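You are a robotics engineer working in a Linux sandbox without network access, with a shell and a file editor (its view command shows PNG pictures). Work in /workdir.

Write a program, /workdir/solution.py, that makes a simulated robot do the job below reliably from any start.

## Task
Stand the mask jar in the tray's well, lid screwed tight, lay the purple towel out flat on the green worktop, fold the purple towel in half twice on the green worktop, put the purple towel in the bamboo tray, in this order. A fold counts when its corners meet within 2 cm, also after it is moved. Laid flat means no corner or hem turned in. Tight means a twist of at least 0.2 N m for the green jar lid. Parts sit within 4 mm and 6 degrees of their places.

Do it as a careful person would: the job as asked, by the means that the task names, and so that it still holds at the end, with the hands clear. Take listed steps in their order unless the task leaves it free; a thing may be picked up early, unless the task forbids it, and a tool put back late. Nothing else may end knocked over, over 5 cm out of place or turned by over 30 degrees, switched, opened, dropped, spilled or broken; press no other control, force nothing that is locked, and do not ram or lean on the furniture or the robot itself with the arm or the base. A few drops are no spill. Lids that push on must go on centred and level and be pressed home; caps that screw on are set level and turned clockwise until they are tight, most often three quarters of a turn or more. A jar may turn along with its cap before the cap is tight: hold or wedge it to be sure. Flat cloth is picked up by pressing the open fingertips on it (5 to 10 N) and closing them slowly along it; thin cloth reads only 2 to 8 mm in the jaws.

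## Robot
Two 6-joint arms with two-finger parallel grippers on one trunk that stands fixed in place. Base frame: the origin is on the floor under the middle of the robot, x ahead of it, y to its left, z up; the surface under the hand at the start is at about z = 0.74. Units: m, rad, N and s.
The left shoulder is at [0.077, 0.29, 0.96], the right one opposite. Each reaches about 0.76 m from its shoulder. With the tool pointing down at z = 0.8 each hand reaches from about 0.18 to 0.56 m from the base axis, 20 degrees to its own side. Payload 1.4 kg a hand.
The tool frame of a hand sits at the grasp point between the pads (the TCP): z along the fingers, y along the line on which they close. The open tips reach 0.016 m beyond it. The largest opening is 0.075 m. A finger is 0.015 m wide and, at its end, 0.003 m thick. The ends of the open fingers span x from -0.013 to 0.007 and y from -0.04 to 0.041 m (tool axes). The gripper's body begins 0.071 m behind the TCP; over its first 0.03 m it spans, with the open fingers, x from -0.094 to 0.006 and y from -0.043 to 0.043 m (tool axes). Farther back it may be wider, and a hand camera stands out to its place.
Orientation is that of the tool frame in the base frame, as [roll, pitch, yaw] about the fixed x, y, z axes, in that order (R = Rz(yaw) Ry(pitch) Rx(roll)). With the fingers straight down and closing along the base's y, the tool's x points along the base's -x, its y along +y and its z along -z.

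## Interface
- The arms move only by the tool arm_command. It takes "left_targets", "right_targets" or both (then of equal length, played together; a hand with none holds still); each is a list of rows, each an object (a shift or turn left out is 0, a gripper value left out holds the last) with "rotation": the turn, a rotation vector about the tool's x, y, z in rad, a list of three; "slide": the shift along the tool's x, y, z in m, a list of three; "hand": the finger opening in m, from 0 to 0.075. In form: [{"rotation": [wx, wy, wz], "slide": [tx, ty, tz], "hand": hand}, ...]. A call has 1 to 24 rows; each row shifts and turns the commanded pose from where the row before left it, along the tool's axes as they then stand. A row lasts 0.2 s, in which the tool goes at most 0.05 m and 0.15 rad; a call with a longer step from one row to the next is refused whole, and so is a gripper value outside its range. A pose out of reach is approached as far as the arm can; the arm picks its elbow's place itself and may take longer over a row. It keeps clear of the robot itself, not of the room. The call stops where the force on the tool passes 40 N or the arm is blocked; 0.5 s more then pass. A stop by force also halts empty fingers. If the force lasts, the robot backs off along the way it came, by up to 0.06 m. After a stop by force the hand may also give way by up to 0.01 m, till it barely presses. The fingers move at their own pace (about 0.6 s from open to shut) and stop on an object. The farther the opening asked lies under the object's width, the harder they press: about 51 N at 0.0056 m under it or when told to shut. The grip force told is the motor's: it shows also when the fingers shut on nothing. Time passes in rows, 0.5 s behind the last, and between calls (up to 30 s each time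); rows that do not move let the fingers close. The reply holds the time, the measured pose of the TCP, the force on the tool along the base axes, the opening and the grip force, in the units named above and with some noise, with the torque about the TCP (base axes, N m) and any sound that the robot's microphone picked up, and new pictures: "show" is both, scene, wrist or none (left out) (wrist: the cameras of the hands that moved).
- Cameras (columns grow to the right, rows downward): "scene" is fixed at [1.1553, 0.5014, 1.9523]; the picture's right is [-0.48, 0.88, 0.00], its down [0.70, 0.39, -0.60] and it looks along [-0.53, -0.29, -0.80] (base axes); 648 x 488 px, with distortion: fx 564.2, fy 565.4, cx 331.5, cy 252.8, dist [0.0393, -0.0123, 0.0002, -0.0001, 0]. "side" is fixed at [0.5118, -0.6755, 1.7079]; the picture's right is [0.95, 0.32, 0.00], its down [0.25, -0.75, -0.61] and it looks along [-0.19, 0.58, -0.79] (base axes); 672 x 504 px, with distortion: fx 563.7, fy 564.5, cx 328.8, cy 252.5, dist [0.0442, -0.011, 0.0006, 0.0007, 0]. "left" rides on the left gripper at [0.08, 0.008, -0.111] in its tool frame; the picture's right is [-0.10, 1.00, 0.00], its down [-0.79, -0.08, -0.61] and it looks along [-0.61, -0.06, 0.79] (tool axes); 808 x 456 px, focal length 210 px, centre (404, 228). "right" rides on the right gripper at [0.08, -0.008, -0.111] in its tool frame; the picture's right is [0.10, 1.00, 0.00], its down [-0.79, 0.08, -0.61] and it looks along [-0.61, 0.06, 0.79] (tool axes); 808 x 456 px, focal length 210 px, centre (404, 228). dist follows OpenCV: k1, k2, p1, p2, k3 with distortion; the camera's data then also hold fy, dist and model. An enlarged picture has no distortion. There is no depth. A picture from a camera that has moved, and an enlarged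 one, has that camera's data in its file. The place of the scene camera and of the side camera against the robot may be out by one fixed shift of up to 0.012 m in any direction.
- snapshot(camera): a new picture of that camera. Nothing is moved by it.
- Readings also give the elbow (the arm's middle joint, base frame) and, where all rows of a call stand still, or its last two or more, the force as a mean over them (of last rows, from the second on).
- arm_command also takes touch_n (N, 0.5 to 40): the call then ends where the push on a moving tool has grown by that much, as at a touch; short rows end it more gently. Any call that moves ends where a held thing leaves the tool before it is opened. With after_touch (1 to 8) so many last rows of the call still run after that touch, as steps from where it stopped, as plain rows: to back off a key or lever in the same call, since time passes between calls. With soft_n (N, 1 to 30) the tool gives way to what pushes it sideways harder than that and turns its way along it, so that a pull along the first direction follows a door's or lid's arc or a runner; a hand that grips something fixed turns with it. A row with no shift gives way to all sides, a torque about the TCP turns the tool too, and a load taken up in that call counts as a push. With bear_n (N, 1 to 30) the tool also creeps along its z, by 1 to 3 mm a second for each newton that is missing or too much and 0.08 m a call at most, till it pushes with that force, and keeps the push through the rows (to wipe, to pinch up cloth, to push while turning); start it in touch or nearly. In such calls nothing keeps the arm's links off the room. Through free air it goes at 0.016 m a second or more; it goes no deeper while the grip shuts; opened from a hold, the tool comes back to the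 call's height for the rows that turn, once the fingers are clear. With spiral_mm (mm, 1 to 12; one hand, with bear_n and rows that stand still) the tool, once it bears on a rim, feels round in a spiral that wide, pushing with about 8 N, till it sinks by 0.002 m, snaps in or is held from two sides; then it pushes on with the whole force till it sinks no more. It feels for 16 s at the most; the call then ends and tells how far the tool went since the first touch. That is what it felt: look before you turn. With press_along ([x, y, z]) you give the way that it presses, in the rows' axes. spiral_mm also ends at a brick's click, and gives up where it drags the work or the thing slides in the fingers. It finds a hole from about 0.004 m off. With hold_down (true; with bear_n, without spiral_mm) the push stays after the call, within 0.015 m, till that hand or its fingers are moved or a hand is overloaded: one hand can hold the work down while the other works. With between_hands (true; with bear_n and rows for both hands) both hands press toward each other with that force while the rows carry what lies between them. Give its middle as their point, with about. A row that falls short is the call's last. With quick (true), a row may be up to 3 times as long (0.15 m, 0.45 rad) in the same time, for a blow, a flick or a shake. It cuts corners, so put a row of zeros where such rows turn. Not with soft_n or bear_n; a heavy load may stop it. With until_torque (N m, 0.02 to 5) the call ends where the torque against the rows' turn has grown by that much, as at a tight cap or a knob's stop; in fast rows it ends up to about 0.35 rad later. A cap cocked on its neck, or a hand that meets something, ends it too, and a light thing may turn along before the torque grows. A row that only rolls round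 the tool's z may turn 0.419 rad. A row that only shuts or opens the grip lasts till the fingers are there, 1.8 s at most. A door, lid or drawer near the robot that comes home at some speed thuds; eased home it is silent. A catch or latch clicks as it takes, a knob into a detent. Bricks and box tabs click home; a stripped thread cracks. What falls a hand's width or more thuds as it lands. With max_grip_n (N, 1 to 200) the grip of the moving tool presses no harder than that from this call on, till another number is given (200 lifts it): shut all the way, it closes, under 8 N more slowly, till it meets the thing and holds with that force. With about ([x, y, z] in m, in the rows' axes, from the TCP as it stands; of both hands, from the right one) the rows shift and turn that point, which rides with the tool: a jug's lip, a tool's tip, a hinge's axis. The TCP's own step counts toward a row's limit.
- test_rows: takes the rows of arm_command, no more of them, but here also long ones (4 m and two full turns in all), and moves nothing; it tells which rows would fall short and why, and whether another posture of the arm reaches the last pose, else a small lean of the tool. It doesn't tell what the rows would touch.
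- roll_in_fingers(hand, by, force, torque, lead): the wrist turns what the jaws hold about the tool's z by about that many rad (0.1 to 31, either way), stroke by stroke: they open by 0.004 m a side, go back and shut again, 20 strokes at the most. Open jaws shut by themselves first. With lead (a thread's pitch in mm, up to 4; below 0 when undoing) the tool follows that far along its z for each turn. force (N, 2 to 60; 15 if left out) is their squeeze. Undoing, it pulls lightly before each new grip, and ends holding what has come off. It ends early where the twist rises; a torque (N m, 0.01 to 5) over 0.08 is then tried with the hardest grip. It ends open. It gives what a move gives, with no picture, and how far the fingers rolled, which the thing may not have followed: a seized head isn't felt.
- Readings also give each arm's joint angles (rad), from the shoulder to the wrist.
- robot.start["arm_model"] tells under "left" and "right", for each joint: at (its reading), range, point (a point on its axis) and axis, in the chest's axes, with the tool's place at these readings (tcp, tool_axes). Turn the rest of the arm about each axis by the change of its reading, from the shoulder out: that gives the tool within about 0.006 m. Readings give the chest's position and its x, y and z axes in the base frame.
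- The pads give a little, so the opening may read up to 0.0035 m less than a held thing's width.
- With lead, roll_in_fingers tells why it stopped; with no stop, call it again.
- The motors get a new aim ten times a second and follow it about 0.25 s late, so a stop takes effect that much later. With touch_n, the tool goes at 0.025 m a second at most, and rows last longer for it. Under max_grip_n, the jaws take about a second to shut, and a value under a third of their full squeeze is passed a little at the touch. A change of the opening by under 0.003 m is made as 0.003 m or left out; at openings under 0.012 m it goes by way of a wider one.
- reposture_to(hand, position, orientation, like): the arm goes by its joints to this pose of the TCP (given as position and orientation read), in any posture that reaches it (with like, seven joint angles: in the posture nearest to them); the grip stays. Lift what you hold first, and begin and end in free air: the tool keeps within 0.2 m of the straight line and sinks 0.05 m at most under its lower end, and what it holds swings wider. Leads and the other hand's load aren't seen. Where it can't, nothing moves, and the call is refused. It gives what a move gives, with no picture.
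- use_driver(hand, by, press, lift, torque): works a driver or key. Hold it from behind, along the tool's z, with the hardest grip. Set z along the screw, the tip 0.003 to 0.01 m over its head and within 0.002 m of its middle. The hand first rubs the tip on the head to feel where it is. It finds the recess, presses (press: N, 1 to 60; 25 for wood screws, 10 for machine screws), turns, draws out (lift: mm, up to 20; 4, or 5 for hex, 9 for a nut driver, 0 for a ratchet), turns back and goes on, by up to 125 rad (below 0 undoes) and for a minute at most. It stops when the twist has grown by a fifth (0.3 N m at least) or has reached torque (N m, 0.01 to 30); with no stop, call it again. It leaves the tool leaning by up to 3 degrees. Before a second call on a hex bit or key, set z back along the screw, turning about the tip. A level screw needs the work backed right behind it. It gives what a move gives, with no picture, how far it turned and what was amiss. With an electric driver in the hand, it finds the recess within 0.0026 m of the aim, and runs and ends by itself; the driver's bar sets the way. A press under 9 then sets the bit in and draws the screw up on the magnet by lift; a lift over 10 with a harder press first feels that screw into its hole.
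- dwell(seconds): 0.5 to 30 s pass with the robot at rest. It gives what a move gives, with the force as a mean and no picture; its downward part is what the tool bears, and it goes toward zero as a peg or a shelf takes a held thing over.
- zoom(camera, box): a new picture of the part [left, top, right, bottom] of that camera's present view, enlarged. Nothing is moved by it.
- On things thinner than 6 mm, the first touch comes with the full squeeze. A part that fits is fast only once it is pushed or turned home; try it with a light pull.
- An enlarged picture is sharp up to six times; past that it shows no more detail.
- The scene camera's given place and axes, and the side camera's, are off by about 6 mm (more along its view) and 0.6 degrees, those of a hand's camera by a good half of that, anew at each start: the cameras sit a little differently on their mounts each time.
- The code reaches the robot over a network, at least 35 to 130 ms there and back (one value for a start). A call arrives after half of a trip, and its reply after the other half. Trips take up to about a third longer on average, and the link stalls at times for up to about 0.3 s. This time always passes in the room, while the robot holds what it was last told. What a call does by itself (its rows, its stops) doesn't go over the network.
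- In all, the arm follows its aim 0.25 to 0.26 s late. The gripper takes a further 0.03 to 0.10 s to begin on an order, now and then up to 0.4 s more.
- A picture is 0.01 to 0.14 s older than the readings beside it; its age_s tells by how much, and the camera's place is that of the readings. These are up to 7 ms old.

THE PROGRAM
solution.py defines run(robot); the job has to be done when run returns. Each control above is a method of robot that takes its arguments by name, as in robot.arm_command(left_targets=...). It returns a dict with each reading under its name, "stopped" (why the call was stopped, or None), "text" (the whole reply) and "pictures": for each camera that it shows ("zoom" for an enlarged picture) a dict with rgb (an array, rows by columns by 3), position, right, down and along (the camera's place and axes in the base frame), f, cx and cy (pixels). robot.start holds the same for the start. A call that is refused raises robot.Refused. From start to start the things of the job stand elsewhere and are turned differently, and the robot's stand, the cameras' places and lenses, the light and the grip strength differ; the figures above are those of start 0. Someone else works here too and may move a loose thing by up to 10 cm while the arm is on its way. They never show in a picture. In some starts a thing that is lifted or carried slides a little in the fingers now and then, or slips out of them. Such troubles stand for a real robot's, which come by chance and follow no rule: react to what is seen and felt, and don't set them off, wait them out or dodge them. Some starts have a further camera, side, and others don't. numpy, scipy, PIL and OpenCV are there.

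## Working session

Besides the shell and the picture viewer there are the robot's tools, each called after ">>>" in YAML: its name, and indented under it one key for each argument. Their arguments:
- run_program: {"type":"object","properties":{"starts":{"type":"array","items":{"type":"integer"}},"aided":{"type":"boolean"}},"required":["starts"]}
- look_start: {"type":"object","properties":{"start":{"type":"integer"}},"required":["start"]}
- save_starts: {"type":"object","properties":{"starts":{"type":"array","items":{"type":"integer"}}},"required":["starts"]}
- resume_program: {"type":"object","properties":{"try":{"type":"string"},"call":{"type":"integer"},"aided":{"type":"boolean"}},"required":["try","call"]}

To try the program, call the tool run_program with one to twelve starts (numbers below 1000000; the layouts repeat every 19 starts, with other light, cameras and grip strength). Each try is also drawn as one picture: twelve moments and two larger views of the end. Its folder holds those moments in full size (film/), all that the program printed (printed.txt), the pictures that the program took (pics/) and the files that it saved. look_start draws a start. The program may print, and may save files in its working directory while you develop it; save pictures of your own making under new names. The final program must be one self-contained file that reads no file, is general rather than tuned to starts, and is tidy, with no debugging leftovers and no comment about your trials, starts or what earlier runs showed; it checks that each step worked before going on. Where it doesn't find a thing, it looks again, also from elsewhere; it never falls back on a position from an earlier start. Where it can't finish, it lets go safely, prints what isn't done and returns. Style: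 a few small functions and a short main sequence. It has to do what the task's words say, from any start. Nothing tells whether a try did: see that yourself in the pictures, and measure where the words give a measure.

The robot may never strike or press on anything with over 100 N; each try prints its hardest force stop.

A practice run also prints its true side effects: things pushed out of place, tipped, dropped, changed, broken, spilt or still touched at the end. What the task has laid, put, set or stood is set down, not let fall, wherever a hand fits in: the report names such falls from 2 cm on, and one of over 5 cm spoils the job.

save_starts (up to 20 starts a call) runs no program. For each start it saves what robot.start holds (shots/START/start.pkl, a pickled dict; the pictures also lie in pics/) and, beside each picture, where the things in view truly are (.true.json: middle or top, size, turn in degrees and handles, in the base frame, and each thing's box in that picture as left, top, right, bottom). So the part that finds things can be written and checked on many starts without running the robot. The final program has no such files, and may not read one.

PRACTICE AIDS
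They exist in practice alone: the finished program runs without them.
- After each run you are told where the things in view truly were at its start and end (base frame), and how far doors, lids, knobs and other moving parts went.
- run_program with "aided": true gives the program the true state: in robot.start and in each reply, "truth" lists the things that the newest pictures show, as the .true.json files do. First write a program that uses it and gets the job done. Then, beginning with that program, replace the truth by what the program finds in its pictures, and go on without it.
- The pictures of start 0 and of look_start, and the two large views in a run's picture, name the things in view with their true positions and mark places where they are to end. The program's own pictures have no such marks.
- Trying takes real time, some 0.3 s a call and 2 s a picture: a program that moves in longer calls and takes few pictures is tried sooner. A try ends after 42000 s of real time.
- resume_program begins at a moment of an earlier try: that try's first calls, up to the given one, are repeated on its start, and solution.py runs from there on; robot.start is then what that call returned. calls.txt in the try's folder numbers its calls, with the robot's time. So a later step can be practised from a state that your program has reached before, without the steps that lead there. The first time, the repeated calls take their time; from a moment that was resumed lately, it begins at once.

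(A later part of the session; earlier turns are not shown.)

>>> run_program:
  starts: [400,401,402,403,404,405,406,407,408,409,410,411]

```text
start 400: the program ran to its end; ended at 692 s after 392 calls; force stops 0; side effects: none; picture: runs/132_start400/film.png
truly, at the start (base frame, m): mask jar middle [0.62, 0.358, 0.764], turned 161.0 degrees; green jar lid middle [0.433, 0.34, 0.747], turned 95.0 degrees; purple towel middle [0.547, 0.082, 0.763], its own corners [[0.455, 0.028, 0.743], [0.62, -0.02, 0.743], [0.675, 0.13, 0.743], [0.455, 0.035, 0.776]], 27% lying open; green worktop top [0.585, 0.038, 0.74], turned -90.0 degrees; tray top [0.451, -0.298, 0.745], turned -90.0 degrees; compact lid middle [0.455, 0.62, 0.814], turned to -0.0 degrees (shut 0.0, open 115.0); blush compact middle [0.455, 0.62, 0.805], turned -90.0 degrees; bamboo tray middle [0.487, -0.298, 0.753], turned -90.0 degrees; tester wipe middle [0.554, 0.567, 0.804], its own corners [[0.523, 0.6, 0.803], [0.525, 0.54, 0.803], [0.585, 0.534, 0.803], [0.583, 0.594, 0.803]], 100% lying open; stray mascara middle [0.545, 0.68, 0.86], turned 0.0 degrees; tester brush middle [0.488, 0.737, 0.808], turned 86.0 degrees; tester brush middle [0.488, 0.777, 0.808], turned 86.0 degrees
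truly, at the end (base frame, m): mask jar middle [0.619, -0.297, 0.769], turned 48.0 degrees; green jar lid middle [0.619, -0.297, 0.791], turned 107.0 degrees; purple towel middle [0.461, -0.274, 0.757], its own corners [[0.353, -0.216, 0.761], [0.365, -0.21, 0.766], [0.357, -0.211, 0.748], [0.354, -0.211, 0.756]], 26% lying open; green worktop top [0.585, 0.038, 0.74], turned -90.0 degrees; tray top [0.451, -0.297, 0.745], turned -90.0 degrees; pink scent flask middle [0.425, -0.583, 0.774], turned -85.0 degrees; compact lid middle [0.455, 0.62, 0.814], turned to -0.0 degrees (shut 0.0, open 115.0); blush compact middle [0.455, 0.62, 0.805], turned -90.0 degrees; bamboo tray middle [0.487, -0.297, 0.753], turned -90.0 degrees; tester wipe middle [0.554, 0.567, 0.804], its own corners [[0.523, 0.6, 0.803], [0.525, 0.54, 0.803], [0.585, 0.534, 0.803], [0.583, 0.594, 0.803]], 100% lying open; purple scent flask middle [0.441, -0.653, 0.774], turned -87.0 degrees; stray mascara middle [0.545, 0.68, 0.86], turned 0.0 degrees; atomiser pump middle [0.575, -0.603, 0.782], turned -90.0 degrees; teal scent flask middle [0.433, -0.722, 0.774], turned -97.0 degrees; atomiser pump middle [0.575, -0.653, 0.782], turned -90.0 degrees; tester brush middle [0.488, 0.737, 0.808], turned 86.0 degrees
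truly, parts that move: compact lid turns from 0 (shut) to 115 (open) degrees: -0 at the start, -0 to -0 on the way, -0 at the end
The closed jar stands in the well, and the folded towel lies in the tray.

start 401: the program ran to its end; ended at 1163 s after 625 calls; force stops 0; side effects: none; picture: runs/132_start401/film.png
truly, at the start (base frame, m): mask jar middle [0.554, 0.383, 0.764], turned -53.0 degrees; green jar lid middle [0.461, 0.219, 0.747], turned -75.0 degrees; purple towel middle [0.354, 0.099, 0.764], its own corners [[0.278, 0.022, 0.743], [0.45, 0.011, 0.743], [0.445, 0.189, 0.754], [0.276, 0.038, 0.772]], 27% lying open; green worktop top [0.435, -0.012, 0.74], turned -90.0 degrees; tray top [0.301, -0.348, 0.745], turned -90.0 degrees; compact lid middle [0.305, 0.57, 0.814], turned to -0.0 degrees (shut 0.0, open 115.0); blush compact middle [0.305, 0.57, 0.805], turned -90.0 degrees; tester wipe middle [0.404, 0.517, 0.804], its own corners [[0.373, 0.55, 0.803], [0.375, 0.49, 0.803], [0.435, 0.484, 0.803], [0.433, 0.544, 0.803]], 100% lying open; stray mascara middle [0.395, 0.63, 0.86], turned 0.0 degrees; tester brush middle [0.338, 0.687, 0.808], turned 86.0 degrees; tester brush middle [0.338, 0.727, 0.808], turned 86.0 degrees; bamboo tray middle [0.337, -0.348, 0.753], turned -90.0 degrees; glass cloth middle [0.538, 0.588, 0.803], its own corners [[0.459, 0.66, 0.804], [0.467, 0.512, 0.803], [0.614, 0.517, 0.803], [0.606, 0.665, 0.803]], 100% lying open
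truly, at the end (base frame, m): mask jar middle [0.47, -0.347, 0.769], turned -158.0 degrees; green jar lid middle [0.47, -0.347, 0.79], turned -116.0 degrees; purple towel middle [0.306, -0.323, 0.757], its own corners [[0.195, -0.261, 0.759], [0.208, -0.26, 0.765], [0.208, -0.26, 0.748], [0.201, -0.262, 0.753]], 27% lying open; green worktop top [0.435, -0.012, 0.74], turned -90.0 degrees; tray top [0.301, -0.347, 0.745], turned -90.0 degrees; compact lid middle [0.305, 0.57, 0.814], turned to -0.0 degrees (shut 0.0, open 115.0); blush compact middle [0.305, 0.57, 0.805], turned -90.0 degrees; tester wipe middle [0.404, 0.517, 0.804], its own corners [[0.373, 0.55, 0.803], [0.375, 0.49, 0.803], [0.435, 0.484, 0.803], [0.433, 0.544, 0.803]], 100% lying open; bamboo tray middle [0.337, -0.348, 0.753], turned -90.0 degrees; stray mascara middle [0.395, 0.63, 0.86], turned 0.0 degrees; pink scent flask middle [0.275, -0.633, 0.774], turned -85.0 degrees; tester brush middle [0.338, 0.687, 0.808], turned 86.0 degrees; atomiser pump middle [0.425, -0.653, 0.782], turned -90.0 degrees; glass cloth middle [0.538, 0.588, 0.803], its own corners [[0.459, 0.66, 0.804], [0.467, 0.512, 0.803], [0.614, 0.517, 0.803], [0.606, 0.665, 0.803]], 100% lying open; purple scent flask middle [0.291, -0.703, 0.774], turned -87.0 degrees; tester brush middle [0.338, 0.727, 0.808], turned 86.0 degrees
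truly, parts that move: compact lid turns from 0 (shut) to 115 (open) degrees: -0 at the start, -0 to -0 on the way, -0 at the end; shaker cup turns from 0 (shut) to 360 (open) degrees: -0 at the start, -0 to -0 on the way, -0 at the end
The corners don't meet closely enough: the towel is folded anew.
Trying again: the towel was lost on the way
Trying again: the towel was lost on the way
Trying again: a hand was stopped over the towel
The closed jar stands in the well, and the folded towel lies in the tray.

start 402: the program ran to its end; ended at 867 s after 497 calls; force stops 0; side effects: none; picture: runs/132_start402/film.png
truly, at the start (base frame, m): mask jar middle [0.559, 0.282, 0.764], turned 117.0 degrees; green jar lid middle [0.297, 0.427, 0.747], turned 39.0 degrees; purple towel middle [0.525, 0.118, 0.764], its own corners [[0.438, 0.046, 0.743], [0.606, 0.015, 0.743], [0.593, 0.191, 0.762], [0.436, 0.079, 0.773]], 26% lying open; green worktop top [0.535, 0.038, 0.74], turned -90.0 degrees; tray top [0.401, -0.298, 0.745], turned -90.0 degrees; compact lid middle [0.405, 0.62, 0.814], turned to -0.0 degrees (shut 0.0, open 115.0); blush compact middle [0.405, 0.62, 0.805], turned -90.0 degrees; tester wipe middle [0.504, 0.567, 0.804], its own corners [[0.473, 0.6, 0.803], [0.475, 0.54, 0.803], [0.535, 0.534, 0.803], [0.533, 0.594, 0.803]], 100% lying open; stray mascara middle [0.495, 0.68, 0.86], turned 0.0 degrees; tester brush middle [0.438, 0.737, 0.808], turned 86.0 degrees; bamboo tray middle [0.437, -0.298, 0.753], turned -90.0 degrees; tester brush middle [0.438, 0.777, 0.808], turned 86.0 degrees
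truly, at the end (base frame, m): mask jar middle [0.571, -0.298, 0.769], turned -103.0 degrees; green jar lid middle [0.571, -0.298, 0.792], turned 51.0 degrees; purple towel middle [0.404, -0.275, 0.758], its own corners [[0.3, -0.218, 0.755], [0.306, -0.21, 0.748], [0.304, -0.211, 0.765], [0.297, -0.215, 0.762]], 25% lying open; green worktop top [0.535, 0.038, 0.74], turned -90.0 degrees; tray top [0.4, -0.298, 0.745], turned -90.0 degrees; pink scent flask middle [0.375, -0.583, 0.774], turned -85.0 degrees; compact lid middle [0.405, 0.62, 0.814], turned to -0.0 degrees (shut 0.0, open 115.0); blush compact middle [0.405, 0.62, 0.805], turned -90.0 degrees; bamboo tray middle [0.437, -0.298, 0.753], turned -90.0 degrees; tester wipe middle [0.504, 0.567, 0.804], its own corners [[0.473, 0.6, 0.803], [0.475, 0.54, 0.803], [0.535, 0.534, 0.803], [0.533, 0.594, 0.803]], 100% lying open; purple scent flask middle [0.391, -0.653, 0.774], turned -87.0 degrees; atomiser pump middle [0.525, -0.603, 0.782], turned -90.0 degrees; stray mascara middle [0.495, 0.68, 0.86], turned 0.0 degrees; teal scent flask middle [0.383, -0.722, 0.774], turned -97.0 degrees; atomiser pump middle [0.525, -0.653, 0.782], turned -90.0 degrees; tester brush middle [0.438, 0.737, 0.808], turned 86.0 degrees
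truly, parts that move: compact lid turns from 0 (shut) to 115 (open) degrees: -0 at the start, -0 to -0 on the way, -0 at the end
The corners don't meet closely enough: the towel is folded anew.
The closed jar stands in the well, and the folded towel lies in the tray.

start 403: the program ran to its end; ended at 1578 s after 841 calls; force stops 0; side effects: none; picture: runs/132_start403/film.png
truly, at the start (base frame, m): mask jar middle [0.332, 0.252, 0.764], turned -62.0 degrees; green jar lid middle [0.66, 0.279, 0.747], turned 65.0 degrees; purple towel middle [0.562, 0.068, 0.763], its own corners [[0.467, 0.021, 0.743], [0.619, -0.05, 0.743], [0.712, 0.092, 0.749], [0.469, 0.046, 0.769]], 28% lying open; green worktop top [0.535, -0.012, 0.74], turned -90.0 degrees; tray top [0.401, -0.348, 0.745], turned -90.0 degrees; compact lid middle [0.405, 0.57, 0.814], turned to -0.0 degrees (shut 0.0, open 115.0); blush compact middle [0.405, 0.57, 0.805], turned -90.0 degrees; tester wipe middle [0.504, 0.517, 0.804], its own corners [[0.473, 0.55, 0.803], [0.475, 0.49, 0.803], [0.535, 0.484, 0.803], [0.533, 0.544, 0.803]], 100% lying open; stray mascara middle [0.495, 0.63, 0.86], turned 0.0 degrees; tester brush middle [0.438, 0.687, 0.808], turned 86.0 degrees; tester brush middle [0.438, 0.727, 0.808], turned 86.0 degrees; bamboo tray middle [0.437, -0.348, 0.753], turned -90.0 degrees; glass cloth middle [0.638, 0.588, 0.803], its own corners [[0.559, 0.66, 0.804], [0.567, 0.512, 0.803], [0.714, 0.517, 0.803], [0.706, 0.665, 0.803]], 100% lying open
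truly, at the end (base frame, m): mask jar middle [0.571, -0.348, 0.769], turned 167.0 degrees; green jar lid middle [0.571, -0.348, 0.791], turned 68.0 degrees; purple towel middle [0.399, -0.324, 0.757], its own corners [[0.302, -0.263, 0.767], [0.291, -0.263, 0.765], [0.29, -0.261, 0.759], [0.295, -0.266, 0.752]], 26% lying open; green worktop top [0.535, -0.012, 0.74], turned -90.0 degrees; tray top [0.401, -0.348, 0.745], turned -90.0 degrees; compact lid middle [0.405, 0.57, 0.814], turned to -0.0 degrees (shut 0.0, open 115.0); blush compact middle [0.405, 0.57, 0.805], turned -90.0 degrees; bamboo tray middle [0.437, -0.348, 0.753], turned -90.0 degrees; tester wipe middle [0.504, 0.517, 0.804], its own corners [[0.473, 0.55, 0.803], [0.475, 0.49, 0.803], [0.535, 0.484, 0.803], [0.533, 0.544, 0.803]], 100% lying open; pink scent flask middle [0.375, -0.633, 0.774], turned -85.0 degrees; stray mascara middle [0.495, 0.63, 0.86], turned 0.0 degrees; tester brush middle [0.438, 0.687, 0.808], turned 86.0 degrees; purple scent flask middle [0.391, -0.703, 0.774], turned -87.0 degrees; atomiser pump middle [0.525, -0.653, 0.782], turned -90.0 degrees; tester brush middle [0.438, 0.727, 0.808], turned 86.0 degrees; atomiser pump middle [0.525, -0.703, 0.782], turned -90.0 degrees
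truly, parts that move: compact lid turns from 0 (shut) to 115 (open) degrees: -0 at the start, -0 to -0 on the way, -0 at the end; shaker cup turns from 0 (shut) to 360 (open) degrees: -0 at the start, -0 to -0 on the way, -0 at the end
The corners don't meet closely enough: the towel is folded anew.
The corners don't meet closely enough: the towel is folded anew.
Trying again: the fingers missed the towel
Trying again: the fingers missed the towel
Trying again: the towel was not found
Trying again: the towel was not found
The closed jar stands in the well, and the folded towel lies in the tray.

start 404: the program ran to its end; ended at 1079 s after 599 calls; force stops 0; side effects: none; picture: runs/132_start404/film.png
truly, at the start (base frame, m): mask jar middle [0.366, 0.229, 0.764], turned 138.0 degrees; green jar lid middle [0.389, 0.393, 0.747], turned 128.0 degrees; purple towel middle [0.415, 0.008, 0.766], its own corners [[0.326, -0.039, 0.743], [0.478, -0.104, 0.743], [0.521, 0.068, 0.743], [0.326, -0.022, 0.785]], 24% lying open; green worktop top [0.435, -0.012, 0.74], turned -90.0 degrees; tray top [0.301, -0.348, 0.745], turned -90.0 degrees; bamboo tray middle [0.337, -0.348, 0.753], turned -90.0 degrees; tester wipe middle [0.404, 0.517, 0.804], its own corners [[0.373, 0.55, 0.803], [0.375, 0.49, 0.803], [0.435, 0.484, 0.803], [0.433, 0.544, 0.803]], 100% lying open; compact lid middle [0.305, 0.57, 0.814], turned to -0.0 degrees (shut 0.0, open 115.0); blush compact middle [0.305, 0.57, 0.805], turned -90.0 degrees
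truly, at the end (base frame, m): mask jar middle [0.47, -0.347, 0.769], turned 38.0 degrees; green jar lid middle [0.47, -0.347, 0.791], turned 130.0 degrees; purple towel middle [0.303, -0.324, 0.757], its own corners [[0.195, -0.263, 0.754], [0.198, -0.266, 0.748], [0.206, -0.26, 0.766], [0.194, -0.261, 0.76]], 26% lying open; green worktop top [0.435, -0.012, 0.74], turned -90.0 degrees; tray top [0.3, -0.347, 0.745], turned -90.0 degrees; compact lid middle [0.305, 0.57, 0.814], turned to -0.0 degrees (shut 0.0, open 115.0); blush compact middle [0.305, 0.57, 0.805], turned -90.0 degrees; tester wipe middle [0.404, 0.517, 0.804], its own corners [[0.373, 0.55, 0.803], [0.375, 0.49, 0.803], [0.435, 0.484, 0.803], [0.433, 0.544, 0.803]], 100% lying open; bamboo tray middle [0.337, -0.347, 0.753], turned -90.0 degrees; stray mascara middle [0.395, 0.63, 0.86], turned 0.0 degrees; pink scent flask middle [0.275, -0.633, 0.774], turned -85.0 degrees; tester brush middle [0.338, 0.687, 0.808], turned 86.0 degrees; atomiser pump middle [0.425, -0.653, 0.782], turned -90.0 degrees; purple scent flask middle [0.291, -0.703, 0.774], turned -87.0 degrees; glass cloth middle [0.538, 0.588, 0.803], its own corners [[0.459, 0.66, 0.804], [0.467, 0.512, 0.803], [0.614, 0.517, 0.803], [0.606, 0.665, 0.803]], 100% lying open; tester brush middle [0.338, 0.727, 0.808], turned 86.0 degrees
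truly, parts that move: compact lid turns from 0 (shut) to 115 (open) degrees: -0 at the start, -0 to -0 on the way, -0 at the end
The corners don't meet closely enough: the towel is folded anew.
Trying again: the towel was lost on the way
Trying again: the towel was lost on the way
The closed jar stands in the well, and the folded towel lies in the tray.

start 405: the program ran to its end; ended at 515 s after 306 calls; force stops 0; side effects: none; picture: runs/132_start405/film.png
truly, at the start (base frame, m): mask jar middle [0.444, 0.321, 0.764], turned 47.0 degrees; green jar lid middle [0.365, 0.188, 0.747], turned 69.0 degrees; purple towel middle [0.416, 0.055, 0.765], its own corners [[0.322, 0.017, 0.743], [0.462, -0.07, 0.743], [0.534, 0.103, 0.743], [0.313, 0.085, 0.762]], 26% lying open; green worktop top [0.435, -0.012, 0.74], turned -90.0 degrees; tray top [0.301, -0.348, 0.745], turned -90.0 degrees; compact lid middle [0.305, 0.57, 0.814], turned to -0.0 degrees (shut 0.0, open 115.0); blush compact middle [0.305, 0.57, 0.805], turned -90.0 degrees; tester wipe middle [0.404, 0.517, 0.804], its own corners [[0.373, 0.55, 0.803], [0.375, 0.49, 0.803], [0.435, 0.484, 0.803], [0.433, 0.544, 0.803]], 100% lying open; stray mascara middle [0.395, 0.63, 0.86], turned 0.0 degrees; tester brush middle [0.338, 0.687, 0.808], turned 86.0 degrees; tester brush middle [0.338, 0.727, 0.808], turned 86.0 degrees; glass cloth middle [0.538, 0.588, 0.803], its own corners [[0.459, 0.66, 0.804], [0.467, 0.512, 0.803], [0.614, 0.517, 0.803], [0.606, 0.665, 0.803]], 100% lying open; bamboo tray middle [0.337, -0.348, 0.753], turned -90.0 degrees
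truly, at the end (base frame, m): mask jar middle [0.469, -0.348, 0.769], turned -84.0 degrees; green jar lid middle [0.469, -0.348, 0.791], turned 105.0 degrees; purple towel middle [0.305, -0.324, 0.758], its own corners [[0.196, -0.261, 0.76], [0.207, -0.256, 0.769], [0.205, -0.26, 0.748], [0.201, -0.261, 0.754]], 26% lying open; green worktop top [0.435, -0.012, 0.74], turned -90.0 degrees; tray top [0.3, -0.348, 0.745], turned -90.0 degrees; compact lid middle [0.305, 0.57, 0.814], turned to -0.0 degrees (shut 0.0, open 115.0); tester wipe middle [0.404, 0.517, 0.804], its own corners [[0.373, 0.55, 0.803], [0.375, 0.49, 0.803], [0.435, 0.484, 0.803], [0.433, 0.544, 0.803]], 100% lying open; blush compact middle [0.305, 0.57, 0.805], turned -90.0 degrees; bamboo tray middle [0.337, -0.348, 0.753], turned -90.0 degrees; stray mascara middle [0.395, 0.63, 0.86], turned 0.0 degrees; pink scent flask middle [0.275, -0.633, 0.774], turned -85.0 degrees; atomiser pump middle [0.425, -0.653, 0.782], turned -90.0 degrees; tester brush middle [0.338, 0.687, 0.808], turned 86.0 degrees; glass cloth middle [0.538, 0.588, 0.803], its own corners [[0.459, 0.66, 0.804], [0.467, 0.512, 0.803], [0.614, 0.517, 0.803], [0.606, 0.665, 0.803]], 100% lying open; purple scent flask middle [0.291, -0.703, 0.774], turned -87.0 degrees; tester brush middle [0.338, 0.727, 0.808], turned 86.0 degrees
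truly, parts that move: compact lid turns from 0 (shut) to 115 (open) degrees: -0 at the start, -0 to -0 on the way, -0 at the end
The closed jar stands in the well, and the folded towel lies in the tray.

start 406: the program ran to its end; ended at 814 s after 459 calls; force stops 0; side effects: none; picture: runs/132_start406/film.png
truly, at the start (base frame, m): mask jar middle [0.315, 0.23, 0.764], turned 95.0 degrees; green jar lid middle [0.519, 0.296, 0.747], turned -33.0 degrees; purple towel middle [0.552, 0.049, 0.764], its own corners [[0.462, 0.003, 0.743], [0.617, -0.064, 0.743], [0.69, 0.079, 0.754], [0.458, 0.025, 0.762]], 26% lying open; green worktop top [0.535, -0.012, 0.74], turned -90.0 degrees; tray top [0.401, -0.348, 0.745], turned -90.0 degrees; bamboo tray middle [0.437, -0.348, 0.753], turned -90.0 degrees
truly, at the end (base frame, m): mask jar middle [0.571, -0.349, 0.769], turned -80.0 degrees; green jar lid middle [0.571, -0.349, 0.791], turned -59.0 degrees; purple towel middle [0.402, -0.325, 0.757], its own corners [[0.29, -0.271, 0.759], [0.307, -0.26, 0.763], [0.299, -0.261, 0.748], [0.296, -0.261, 0.754]], 26% lying open; green worktop top [0.535, -0.012, 0.74], turned -90.0 degrees; tray top [0.401, -0.348, 0.745], turned -90.0 degrees; compact lid middle [0.405, 0.57, 0.814], turned to -0.0 degrees (shut 0.0, open 115.0); blush compact middle [0.405, 0.57, 0.805], turned -90.0 degrees; bamboo tray middle [0.437, -0.348, 0.753], turned -90.0 degrees; tester wipe middle [0.504, 0.517, 0.804], its own corners [[0.473, 0.55, 0.803], [0.475, 0.49, 0.803], [0.535, 0.484, 0.803], [0.533, 0.544, 0.803]], 100% lying open; pink scent flask middle [0.375, -0.633, 0.774], turned -85.0 degrees; stray mascara middle [0.495, 0.63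, 0.86], turned 0.0 degrees; tester brush middle [0.438, 0.687, 0.808], turned 86.0 degrees; purple scent flask middle [0.391, -0.703, 0.774], turned -87.0 degrees; atomiser pump middle [0.525, -0.653, 0.782], turned -90.0 degrees; tester brush middle [0.438, 0.727, 0.808], turned 86.0 degrees; atomiser pump middle [0.525, -0.703, 0.782], turned -90.0 degrees
truly, parts that move: compact lid turns from 0 (shut) to 115 (open) degrees: -0 at the start, -0 to -0 on the way, -0 at the end
Trying again: a hand was stopped over the towel
The closed jar stands in the well, and the folded towel lies in the tray.

start 407: the program ran to its end; ended at 911 s after 498 calls; force stops 0; side effects: none; picture: runs/132_start407/film.png
truly, at the start (base frame, m): mask jar middle [0.354, 0.429, 0.764], turned 153.0 degrees; green jar lid middle [0.437, 0.304, 0.747], turned 157.0 degrees; purple towel middle [0.411, 0.114, 0.766], its own corners [[0.325, 0.094, 0.743], [0.444, -0.008, 0.743], [0.517, 0.142, 0.748], [0.324, 0.095, 0.792]], 24% lying open; green worktop top [0.485, 0.038, 0.74], turned -90.0 degrees; tray top [0.351, -0.298, 0.745], turned -90.0 degrees; bamboo tray middle [0.387, -0.298, 0.753], turned -90.0 degrees; tester wipe middle [0.454, 0.567, 0.804], its own corners [[0.423, 0.6, 0.803], [0.425, 0.54, 0.803], [0.485, 0.534, 0.803], [0.483, 0.594, 0.803]], 100% lying open
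truly, at the end (base frame, m): mask jar middle [0.52, -0.298, 0.769], turned 3.0 degrees; green jar lid middle [0.52, -0.298, 0.791], turned 162.0 degrees; purple towel middle [0.361, -0.276, 0.758], its own corners [[0.262, -0.219, 0.767], [0.258, -0.211, 0.761], [0.254, -0.219, 0.754], [0.26, -0.21, 0.753]], 25% lying open; green worktop top [0.485, 0.038, 0.74], turned -90.0 degrees; tray top [0.35, -0.298, 0.745], turned -90.0 degrees; compact lid middle [0.355, 0.62, 0.814], turned to -0.0 degrees (shut 0.0, open 115.0); pink scent flask middle [0.325, -0.583, 0.774], turned -85.0 degrees; bamboo tray middle [0.387, -0.298, 0.753], turned -90.0 degrees; blush compact middle [0.355, 0.62, 0.805], turned -90.0 degrees; tester wipe middle [0.454, 0.567, 0.804], its own corners [[0.423, 0.6, 0.803], [0.425, 0.54, 0.803], [0.485, 0.534, 0.803], [0.483, 0.594, 0.803]], 100% lying open; purple scent flask middle [0.341, -0.653, 0.774], turned -87.0 degrees; atomiser pump middle [0.475, -0.603, 0.782], turned -90.0 degrees; stray mascara middle [0.445, 0.68, 0.86], turned 0.0 degrees; atomiser pump middle [0.475, -0.653, 0.782], turned -90.0 degrees; pump holder middle [0.475, -0.653, 0.769], turned -90.0 degrees; teal scent flask middle [0.333, -0.722, 0.774], turned -97.0 degrees
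truly, parts that move: compact lid turns from 0 (shut) to 115 (open) degrees: -0 at the start, -0 to -0 on the way, -0 at the end; shaker cup turns from 0 (shut) to 360 (open) degrees: -0 at the start, -0 to -0 on the way, -0 at the end
The corners don't meet closely enough: the towel is folded anew.
The closed jar stands in the well, and the folded towel lies in the tray.

start 408: the program ran to its end; ended at 815 s after 508 calls; force stops 0; side effects: none; picture: runs/132_start408/film.png
truly, at the start (base frame, m): mask jar middle [0.371, 0.307, 0.764], turned 146.0 degrees; green jar lid middle [0.294, 0.088, 0.747], turned -149.0 degrees; purple towel middle [0.428, 0.023, 0.763], its own corners [[0.337, -0.041, 0.743], [0.503, -0.078, 0.743], [0.504, 0.11, 0.756], [0.35, -0.041, 0.781]], 26% lying open; green worktop top [0.485, -0.062, 0.74], turned -90.0 degrees; tray top [0.351, -0.397, 0.745], turned -90.0 degrees; bamboo tray middle [0.387, -0.397, 0.753], turned -90.0 degrees; tester wipe middle [0.454, 0.467, 0.804], its own corners [[0.423, 0.5, 0.803], [0.425, 0.44, 0.803], [0.485, 0.434, 0.803], [0.483, 0.494, 0.803]], 100% lying open; compact lid middle [0.355, 0.52, 0.814], turned to -0.0 degrees (shut 0.0, open 115.0); blush compact middle [0.355, 0.52, 0.805], turned -90.0 degrees
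truly, at the end (base frame, m): mask jar middle [0.511, -0.396, 0.769], turned -33.0 degrees; green jar lid middle [0.511, -0.396, 0.791], turned -113.0 degrees; purple towel middle [0.35, -0.373, 0.757], its own corners [[0.248, -0.312, 0.748], [0.251, -0.309, 0.753], [0.242, -0.31, 0.756], [0.26, -0.306, 0.77]], 26% lying open; green worktop top [0.485, -0.062, 0.74], turned -90.0 degrees; tray top [0.342, -0.397, 0.745], turned -90.0 degrees; compact lid middle [0.355, 0.52, 0.814], turned to -0.0 degrees (shut 0.0, open 115.0); blush compact middle [0.355, 0.52, 0.805], turned -90.0 degrees; tester wipe middle [0.454, 0.467, 0.804], its own corners [[0.423, 0.5, 0.803], [0.425, 0.44, 0.803], [0.485, 0.434, 0.803], [0.483, 0.494, 0.803]], 100% lying open; bamboo tray middle [0.378, -0.397, 0.753], turned -90.0 degrees; stray mascara middle [0.445, 0.58, 0.86], turned 0.0 degrees; tester brush middle [0.388, 0.637, 0.808], turned 86.0 degrees; tester brush middle [0.388, 0.677, 0.808], turned 86.0 degrees; pink scent flask middle [0.325, -0.683, 0.774], turned -85.0 degrees; glass cloth middle [0.588, 0.538, 0.803], its own corners [[0.509, 0.61, 0.804], [0.517, 0.462, 0.803], [0.664, 0.467, 0.803], [0.656, 0.615, 0.803]], 100% lying open; atomiser pump middle [0.475, -0.703, 0.782], turned -90.0 degrees; purple scent flask middle [0.341, -0.753, 0.774], turned -87.0 degrees
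truly, parts that move: compact lid turns from 0 (shut) to 115 (open) degrees: -0 at the start, -0 to -0 on the way, -0 at the end; shaker cup turns from 0 (shut) to 360 (open) degrees: -0 at the start, -0 to -0 on the way, -0 at the end
Trying again: the closed jar did not go home
Trying again: the fingers missed the towel
Trying again: the towel was lost on the way
The closed jar stands in the well, and the folded towel lies in the tray.

start 409: the program ran to its end; ended at 557 s after 326 calls; force stops 0; side effects: none; picture: runs/132_start409/film.png
truly, at the start (base frame, m): mask jar middle [0.444, 0.243, 0.764], turned 123.0 degrees; green jar lid middle [0.353, 0.292, 0.747], turned 148.0 degrees; purple towel middle [0.441, 0.039, 0.766], its own corners [[0.352, 0.016, 0.743], [0.477, -0.083, 0.743], [0.558, 0.067, 0.755], [0.346, 0.032, 0.777]], 25% lying open; green worktop top [0.535, -0.012, 0.74], turned -90.0 degrees; tray top [0.401, -0.348, 0.745], turned -90.0 degrees; compact lid middle [0.405, 0.57, 0.814], turned to -0.0 degrees (shut 0.0, open 115.0); blush compact middle [0.405, 0.57, 0.805], turned -90.0 degrees; tester wipe middle [0.504, 0.517, 0.804], its own corners [[0.473, 0.55, 0.803], [0.475, 0.49, 0.803], [0.535, 0.484, 0.803], [0.533, 0.544, 0.803]], 100% lying open; stray mascara middle [0.495, 0.63, 0.86], turned 0.0 degrees; tester brush middle [0.438, 0.687, 0.808], turned 86.0 degrees; bamboo tray middle [0.437, -0.348, 0.753], turned -90.0 degrees; tester brush middle [0.438, 0.727, 0.808], turned 86.0 degrees; glass cloth middle [0.638, 0.588, 0.803], its own corners [[0.559, 0.66, 0.804], [0.567, 0.512, 0.803], [0.714, 0.517, 0.803], [0.706, 0.665, 0.803]], 100% lying open
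truly, at the end (base frame, m): mask jar middle [0.572, -0.348, 0.769], turned -83.0 degrees; green jar lid middle [0.572, -0.348, 0.792], turned 148.0 degrees; purple towel middle [0.416, -0.325, 0.758], its own corners [[0.309, -0.262, 0.759], [0.321, -0.261, 0.765], [0.314, -0.261, 0.748], [0.313, -0.263, 0.754]], 25% lying open; green worktop top [0.535, -0.012, 0.74], turned -90.0 degrees; tray top [0.402, -0.348, 0.745], turned -90.0 degrees; compact lid middle [0.405, 0.57, 0.814], turned to -0.0 degrees (shut 0.0, open 115.0); blush compact middle [0.405, 0.57, 0.805], turned -90.0 degrees; bamboo tray middle [0.439, -0.348, 0.753], turned -90.0 degrees; tester wipe middle [0.504, 0.517, 0.804], its own corners [[0.473, 0.55, 0.803], [0.475, 0.49, 0.803], [0.535, 0.484, 0.803], [0.533, 0.544, 0.803]], 100% lying open; pink scent flask middle [0.375, -0.633, 0.774], turned -85.0 degrees; stray mascara middle [0.495, 0.63, 0.86], turned 0.0 degrees; tester brush middle [0.438, 0.687, 0.808], turned 86.0 degrees; purple scent flask middle [0.391, -0.703, 0.774], turned -87.0 degrees; atomiser pump middle [0.525, -0.653, 0.782], turned -90.0 degrees; tester brush middle [0.438, 0.727, 0.808], turned 86.0 degrees; atomiser pump middle [0.525, -0.703, 0.782], turned -90.0 degrees
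truly, parts that move: compact lid turns from 0 (shut) to 115 (open) degrees: -0 at the start, -0 to -0 on the way, -0 at the end
Trying again: the lid isn't where it was seen
The closed jar stands in the well, and the folded towel lies in the tray.

start 410: the program ran to its end; ended at 708 s after 436 calls; force stops 0; side effects: none; picture: runs/132_start410/film.png
truly, at the start (base frame, m): mask jar middle [0.498, 0.17, 0.764], turned 72.0 degrees; green jar lid middle [0.252, 0.165, 0.747], turned -137.0 degrees; purple towel middle [0.394, 0.081, 0.764], its own corners [[0.312, 0.024, 0.743], [0.472, -0.017, 0.743], [0.531, 0.095, 0.743], [0.301, 0.04, 0.759]], 26% lying open; green worktop top [0.435, -0.062, 0.74], turned -90.0 degrees; tray top [0.301, -0.397, 0.745], turned -90.0 degrees; compact lid middle [0.305, 0.52, 0.814], turned to -0.0 degrees (shut 0.0, open 115.0); blush compact middle [0.305, 0.52, 0.805], turned -90.0 degrees; stray mascara middle [0.395, 0.58, 0.86], turned 0.0 degrees; tester wipe middle [0.404, 0.467, 0.804], its own corners [[0.373, 0.5, 0.803], [0.375, 0.44, 0.803], [0.435, 0.434, 0.803], [0.433, 0.494, 0.803]], 100% lying open; tester brush middle [0.338, 0.637, 0.808], turned 86.0 degrees; tester brush middle [0.338, 0.677, 0.808], turned 86.0 degrees; bamboo tray middle [0.337, -0.397, 0.753], turned -90.0 degrees; glass cloth middle [0.538, 0.538, 0.803], its own corners [[0.459, 0.61, 0.804], [0.467, 0.462, 0.803], [0.614, 0.467, 0.803], [0.606, 0.615, 0.803]], 100% lying open
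truly, at the end (base frame, m): mask jar middle [0.469, -0.397, 0.769], turned 32.0 degrees; green jar lid middle [0.469, -0.397, 0.791], turned 0.0 degrees; purple towel middle [0.312, -0.374, 0.757], its own corners [[0.202, -0.314, 0.758], [0.215, -0.309, 0.77], [0.215, -0.31, 0.748], [0.21, -0.31, 0.754]], 26% lying open; green worktop top [0.435, -0.062, 0.74], turned -90.0 degrees; tray top [0.3, -0.398, 0.745], turned -90.0 degrees; compact lid middle [0.305, 0.52, 0.814], turned to -0.0 degrees (shut 0.0, open 115.0); blush compact middle [0.305, 0.52, 0.805], turned -90.0 degrees; tester wipe middle [0.404, 0.467, 0.804], its own corners [[0.373, 0.5, 0.803], [0.375, 0.44, 0.803], [0.435, 0.434, 0.803], [0.433, 0.494, 0.803]], 100% lying open; stray mascara middle [0.395, 0.58, 0.86], turned 0.0 degrees; bamboo tray middle [0.337, -0.398, 0.753], turned -90.0 degrees; tester brush middle [0.338, 0.637, 0.808], turned 86.0 degrees; tester brush middle [0.338, 0.677, 0.808], turned 86.0 degrees; glass cloth middle [0.538, 0.538, 0.803], its own corners [[0.459, 0.61, 0.804], [0.467, 0.462, 0.803], [0.614, 0.467, 0.803], [0.606, 0.615, 0.803]], 100% lying open; pink scent flask middle [0.275, -0.683, 0.774], turned -85.0 degrees; atomiser pump middle [0.425, -0.703, 0.782], turned -90.0 degrees; purple scent flask middle [0.291, -0.753, 0.774], turned -87.0 degrees
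truly, parts that move: compact lid turns from 0 (shut) to 115 (open) degrees: -0 at the start, -0 to -0 on the way, -0 at the end
Trying again: a hand was stopped on its way
The closed jar stands in the well, and the folded towel lies in the tray.

start 411: the program ran to its end; ended at 1186 s after 709 calls; force stops 0; side effects: none; picture: runs/132_start411/film.png
truly, at the start (base frame, m): mask jar middle [0.484, 0.354, 0.764], turned 58.0 degrees; green jar lid middle [0.19, 0.397, 0.747], turned -4.0 degrees; purple towel middle [0.372, 0.141, 0.764], its own corners [[0.296, 0.06, 0.743], [0.467, 0.053, 0.743], [0.499, 0.21, 0.747], [0.288, 0.091, 0.762]], 26% lying open; green worktop top [0.435, 0.038, 0.74], turned -90.0 degrees; tray top [0.301, -0.298, 0.745], turned -90.0 degrees; compact lid middle [0.305, 0.62, 0.814], turned to -0.0 degrees (shut 0.0, open 115.0); blush compact middle [0.305, 0.62, 0.805], turned -90.0 degrees; tester wipe middle [0.404, 0.567, 0.804], its own corners [[0.373, 0.6, 0.803], [0.375, 0.54, 0.803], [0.435, 0.534, 0.803], [0.433, 0.594, 0.803]], 100% lying open; stray mascara middle [0.395, 0.68, 0.86], turned 0.0 degrees; bamboo tray middle [0.337, -0.298, 0.753], turned -90.0 degrees; tester brush middle [0.338, 0.737, 0.808], turned 86.0 degrees; tester brush middle [0.338, 0.777, 0.808], turned 86.0 degrees; glass cloth middle [0.538, 0.638, 0.803], its own corners [[0.459, 0.71, 0.804], [0.467, 0.562, 0.803], [0.614, 0.567, 0.803], [0.606, 0.715, 0.803]], 100% lying open
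truly, at the end (base frame, m): mask jar middle [0.471, -0.298, 0.769], turned -100.0 degrees; green jar lid middle [0.471, -0.298, 0.791], turned -21.0 degrees; purple towel middle [0.302, -0.279, 0.758], its own corners [[0.201, -0.21, 0.749], [0.199, -0.213, 0.754], [0.202, -0.212, 0.759], [0.211, -0.21, 0.764]], 26% lying open; green worktop top [0.435, 0.038, 0.74], turned -90.0 degrees; tray top [0.301, -0.298, 0.745], turned -90.0 degrees; bamboo tray middle [0.337, -0.298, 0.753], turned -90.0 degrees; tester wipe middle [0.404, 0.567, 0.804], its own corners [[0.373, 0.6, 0.803], [0.375, 0.54, 0.803], [0.435, 0.534, 0.803], [0.433, 0.594, 0.803]], 100% lying open; pink scent flask middle [0.275, -0.583, 0.774], turned -85.0 degrees; compact lid middle [0.305, 0.62, 0.814], turned to -0.0 degrees (shut 0.0, open 115.0); blush compact middle [0.305, 0.62, 0.805], turned -90.0 degrees; atomiser pump middle [0.425, -0.603, 0.782], turned -90.0 degrees; stray mascara middle [0.395, 0.68, 0.86], turned 0.0 degrees; purple scent flask middle [0.291, -0.653, 0.774], turned -87.0 degrees; atomiser pump middle [0.425, -0.653, 0.782], turned -90.0 degrees; pump holder middle [0.425, -0.653, 0.769], turned -90.0 degrees; atomiser pump middle [0.425, -0.703, 0.782], turned -90.0 degrees
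truly, parts that move: compact lid turns from 0 (shut) to 115 (open) degrees: -0 at the start, -0 to -0 on the way, -0 at the end; shaker cup turns from 0 (shut) to 360 (open) degrees: -0 at the start, -0 to -0 on the way, -0 at the end
Trying again: a hand was stopped on its way
The corners don't meet closely enough: the towel is folded anew.
The corners don't meet closely enough: the towel is folded anew.
The closed jar stands in the well, and the folded towel lies in the tray.
```

View /workdir/runs/132_start403/film.png

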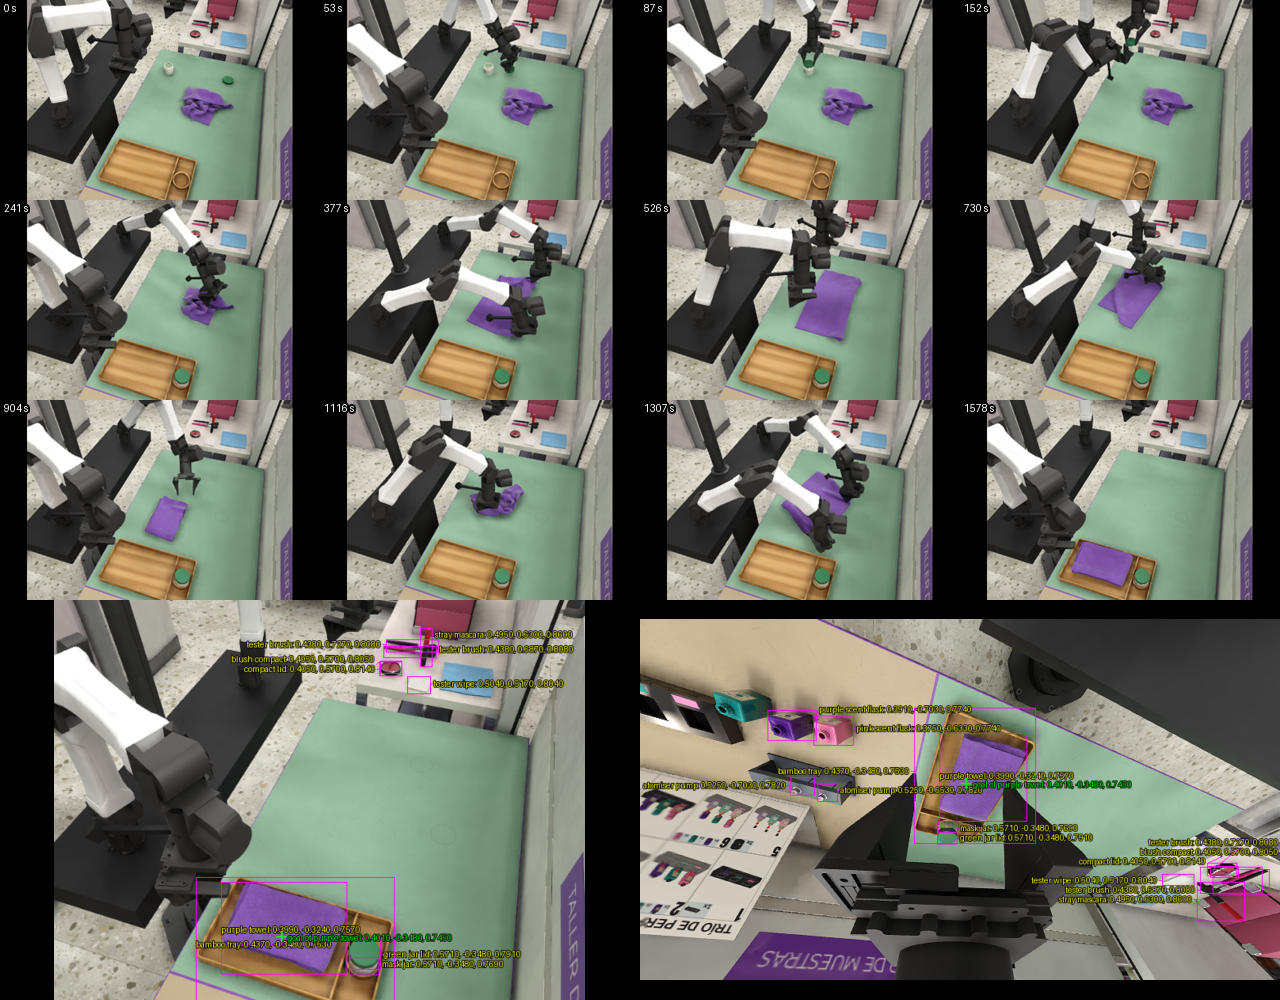

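```bash
cd /workdir/runs; head -5 132_start403/calls.txt | cut -c1-300; for s in 401 406 410 411; do echo == $s; grep -n -i "stop\|block" 132_start$s/calls.txt | cut -c1-260 | head -12; done; ls 132_start403/pics | wc -l
```

```text
1 2.5 s arm_command
2 4.5 s arm_command
3 6.3 s arm_command
4 8.8 s arm_command
5 11.2 s arm_command
== 401
== 406
== 410
== 411
766
```

```bash
cd /workdir/dev; sed -n 123,330p parts/e_towel.py
```

```text
def press_on(body, spots, opening, force, layers=1):
    """Presses the open fingertips on the cloth at each hand's point and axes."""
    height = 0.002 + LAYER * layers
    body.travel({arm: fingertips(point, height + 0.025, axes) for arm, (point, axes) in spots.items()}, 0.1, hand=opening, rest=0)
    if body.move({arm: [fingertips(point, height + 0.012, axes), pressing(arm, point, axes, force, layers)]
                  for arm, (point, axes) in spots.items()}, step=0.015):
        raise Failed("a hand was stopped over the towel")


def shut_on(body, arms):
    body.grip(arms, 0, 30)
    trace("pinch", *arms)
    for arm in arms:
        arm.misses = 0 if holds_cloth(arm) else arm.misses + 1
    if any(arm.misses for arm in arms):
        raise Failed("the fingers missed the towel")


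def pinch(body, spots, opening, force, layers=1):
    press_on(body, spots, opening, force, layers)
    shut_on(body, spots)


def pinch_top(body, arm, point, axes, opening=0.045, layers=1):
    """Pinches the uppermost layer alone: a bite that takes more, or nothing, is tried again smaller or larger."""
    for _ in range(2):
        with suppress(Failed):
            pinch(body, {arm: (point, axes)}, opening, 8, layers)
            if arm.gap < 0.0058:
                return
        opening *= 0.68 if holds_cloth(arm) else 1.25
        body.grip([arm], 0.04)
    pinch(body, {arm: (point, axes)}, opening, 8, layers)


def lead(body, paths, **options):
    """Moves hands that hold the towel through their points, heights and axes."""
    stopped = body.move({arm: [fingertips(*one) for one in path] for arm, path in paths.items()}, **{"step": 0.025, **options})
    if stopped or not ("hand" in options or all(map(holds_cloth, paths))):
        raise Failed("the towel was lost on the way")


def lay_down(body):
    """After a mishap: lays down what the hands still hold of the towel, and opens them."""
    for arm in body.arms:
        if arm.lost:
            body.renew_aim(arm)
    holding = [arm for arm in body.arms if holds_cloth(arm) and arm.pose[0][2] > TOP + 0.04]
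    if holding:
        middle = work_place(body)
        body.move({arm: [raised(arm.aimed, 0.05), fingertips(middle + [0.03, arm.sign * 0.13], 0.12, facing()),
                         fingertips(middle + [0.08, arm.sign * 0.16], 0.015, facing())] for arm in holding}, step=0.025)
    body.grip(body.arms, OPEN)
    rest(body)


# ---------------------------------------------------------------- spreading the towel

def work_place(body):
    """Where the middle of the spread towel is to lie."""
    return np.array([max(0.275, body.worktop.near + 0.03) + WIDTH / 2, max(0.0, body.tray.middle[1] + 0.39)])


class Edge:
    """Two tips that are taken for the ends of one of the towel's edges. The hand from across the worktop goes first."""

    def __init__(self, body, shape, tips):
        self.middle, self.length = np.mean(tips, axis=0), norm(tips[0] - tips[1])
        arms = body.arms if self.middle[1] < work_place(body)[1] else body.arms[::-1]
        shoulders = np.array([arm.points[0, :2] for arm in arms])
        tips = min(tips, tips[::-1], key=lambda order: norm(order - shoulders).max())
        self.tips = dict(zip(arms, tips))
        self.angle = wrap(heading(self.tips[body.left] - self.tips[body.right]) - np.pi / 2)
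        self.side = np.sign((self.middle - shape.points.mean(0)) @ toward(self.angle))      # 1: far edge, -1: near edge
        self.kind = self.side if self.length > 0.31 else 0
        self.beyond = norm(tips - shoulders).max() - 0.595      # the arms' reach
        self.room = np.percentile(shape.points[:, 0], 3) - body.worktop.near        # to slide the towel nearer
        self.slant = 0.9 * np.sign(self.angle - 0.2)        # how the hands are turned if they lay the towel out by a short edge


def likely_edge(body, shape):
    """The straight edge with the cleanest corners; one that has just failed to open the towel gives way to others."""
    tips = []
    for tip in sorted(map(shape.tip, np.radians(np.arange(0, 360, 15))), key=lambda tip: shape.wedge(tip)[1]):
        if all(norm(tip - other) > 0.04 for other, _ in tips):
            tips.append((tip, 5 * abs(shape.wedge(tip, 0.025)[1] - 1.05) + 1.4 * np.log(shape.bulk(tip) + 0.002)))
    costs = {}
    for ends, flaws in (zip(*pair) for pair in combinations(tips, 2)):
        edge = Edge(body, shape, ends)
        excess = edge.length - (LENGTH if edge.kind else WIDTH) - 0.005
        crooked = norm(np.linspace(*ends, 20)[:, None] - shape.outline).min(1).mean()
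        repeats = sum(kind == edge.kind and abs(share - shape.share) < 0.06 for share, kind in body.tried[-4:])
        gain = abs(edge.kind) * (12 * max(0, shape.share - 0.6) - 0.3 * edge.side)
        far = (edge.beyond > 0) * (2 if edge.beyond + 0.01 < edge.room else 50)
        costs[edge] = sum(flaws) + max(-14 * excess, 290 * excess) + 55 * crooked + 2.5 * repeats + far - gain
    return choose(sorted(costs, key=costs.get), "take the towel")


def grip_spot(body, shape, arm, tip, side, slant):
    """Where, and with which axes, a hand pinches a tip as an end of the far (1) or near (-1) edge."""
    inward, half = shape.wedge(tip)
    swing = arm.sign * side * min(half, 0.9)
    point = tip + 0.037 * toward(inward + 0.44 * swing)
    trace("grip", point, wrap(inward + swing + arm.sign * np.pi / 2 - slant))
    return point, reaching(body, arm, point, wrap(inward + swing + arm.sign * np.pi / 2 - slant), slack=1.8)


def slide(body, shape, point, shift):
    """Presses on the towel near a point and slides it by a shift."""
    point, layers = shape.inside(point, 0.035), 1 / max(shape.share, 0.3)
    arm = body.left if (point + shift / 2)[1] > 0 else body.right
    axes = reaching(body, arm, [point, point + shift], outward(arm, point), slack=0.6)
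    press_on(body, {arm: (point, axes)}, 0.05, 6, layers)
    body.go(arm, *(pressing(arm, one, axes, 6, layers) for one in np.linspace(point, point + shift, 5)), step=0.02)
    trace("slid", point, shift, arm)


def take_edge(body, shape, edge):
    """Pinches both ends of an edge; where the hands lack room, the first one draws its end aside. Gives how far apart they are."""
    (first, tip), (second, other) = edge.tips.items()
    slant = edge.slant * (0.22 < edge.length < 0.31)
    point, axes = grip_spot(body, shape, first, tip, edge.side, slant)
    pinch_top(body, first, point, axes)
    if first.sign * (point - other)[1] < 0.22:
        aside = first.sign * toward(np.clip(edge.angle, -0.5, 0.5) + np.pi / 2)
        point = other + aside * (edge.length - 0.025 if edge.length > 0.22 else 0.34)
        point[0] = np.clip(point[0], max(0.3, body.worktop.near + 0.07), 0.53)
        lead(body, {first: [(first.aimed[0][:2], 0.04, axes), (point, 0.04, facing())]})
        body.travel({second: (at(other + [0, second.sign * 0.05], 0.18), facing())}, rest=2)
        way, shape = shape.wedge(other)[0] + np.pi, Shape(body, [look(body, second)], grid=Grid(other - 0.17, other + 0.17, 0.0015))
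        other = shape.tip(way)
        trace("shape", shape, [look(body, second)])
    other, axes = grip_spot(body, shape, second, other, edge.side, slant)
    pinch_top(body, second, other, axes)
    return norm(point - other)


def stretch(body, y, apart):
    """Lifts the towel, and moves the hands apart till the edge between them is taut; gives how far apart they are then."""
    apart = np.clip(apart - 0.04, 0.17, 0.38)
    lead(body, {arm: [(arm.aimed[0][:2], 0.06, arm.aimed[1]), ([0.42, y + arm.sign * apart / 2], 0.2, facing())] for arm in body.arms})
    for apart in np.arange(apart, 0.42, 0.02):
        lead(body, {arm: [([0.4, y + arm.sign * apart / 2], 0.29, facing())] for arm in body.arms}, rest=2)
        lag = sum(arm.sign * (arm.aimed[0] - arm.pose[0])[1] for arm in body.arms)
        if lag > 0.018:
            break
    trace("stretch", apart, lag, body.left.gap, body.right.gap)
    return apart - lag + 0.008


def lay_along(body, start, end, hang, across, stroke):
    """Lets the towel hang over one place and lays it toward another. across leads from these to the left hand.
    As they open, the fingers stroke the corners flat, outward and by stroke."""
    for steps in LAYING[:1], LAYING[1:]:
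        lead(body, {arm: [(start + by * (end - start) + arm.sign * across, share * hang, facing()) for by, share in steps]
                    for arm in body.arms}, step=0.04, rest=3)
    body.move({arm: [pressing(arm, end + arm.sign * across, facing(), 3)] for arm in body.arms}, step=0.01)
    body.move({arm: [pressing(arm, end + arm.sign * 1.15 * across + stroke, facing(), 3)] for arm in body.arms},
              step=0.005, hand=(0.004, 0.06))


def lay_out(body, apart, side, slant):
    """Lifts the towel by the edge that the hands hold and lays it down, drawing it on a little so that nothing stays tucked under."""
    x, y = work_place(body)
    half = stretch(body, y, apart) / 2
    if half < 0.135:
        start, end = np.c_[[0.35, 0.4], (y - 0.25, min(0.29, y + 0.22)) if side * slant > 0 else (0.32, y - 0.15)]
        lay_along(body, start, end, 0.39, half * toward(slant + np.pi / 2), 0.025 * unit(end - start))
    else:
        start, end = np.c_[(x - 0.155, x + 0.17) if side > 0 else (0.65, x - 0.125), [y, y]]
        lay_along(body, start, end, 0.26, np.array([0, half]), 0)


def fetch(body, shape):
    """Lifts the towel off the tray and lays it on the worktop."""
    arm, place = body.right, work_place(body)
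    point = shape.inside(place - [0.1, 0], 0.03)
    pinch(body, {arm: (point, reaching(body, arm, point, 0, slack=1.2))}, 0.045, 8, layers=4)
    lead(body, {arm: [(point, 0.1, facing()), (point + [0.03, 0], 0.36, facing()), (place - [0.05, 0], 0.3, facing()),
                      (place + [-0.03, 0.1], 0.04, facing(0.8, 0.4))]})
    body.grip([arm], OPEN)


def lies_flat(body, shape):
    """Whether the towel lies where it is to be folded, with no corner or hem turned in."""
    if shape.share < 0.995 - 0.005 * min(3, sum(share > 0.97 for share, _ in body.tried)):
        return False
    angle, ideal, _, missing = shape.survey()
    trace("survey", angle, missing, ideal.mean(0) - work_place(body))
    off = ideal.mean(0) - work_place(body)
    return missing.max() < 0.011 and abs(angle) < 0.2 and norm(off - [0.025, 0]) < 0.055 and off[1] > -0.025


def spread_step(body, shape):
    """Takes the step that brings the towel nearer to lying flat. A heap is first taken by its two far tips."""
    if (body.tray.outside(shape.points) < 0).mean() > 0.15:
        return fetch(body, shape)
    edge = Edge(body, shape, [shape.tip(np.pi / 4), shape.tip(-np.pi / 4)])
    if shape.share > 0.45 or body.tried or body.foldings or edge.beyond + 0.01 > edge.room:
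        edge = likely_edge(body, shape)
    trace("edge", edge.length, edge.angle, edge.side, edge.beyond)
    if edge.beyond > 0:
        point = edge.middle + 0.05 * unit(shape.points.mean(0) - edge.middle)
        return slide(body, shape, point, min(edge.beyond + 0.05, edge.room, 0.2) * unit([0.25, 0] - edge.middle))
    body.tried.append((shape.share, edge.kind))
    return lay_out(body, take_edge(body, shape, edge), edge.side, edge.slant)
```

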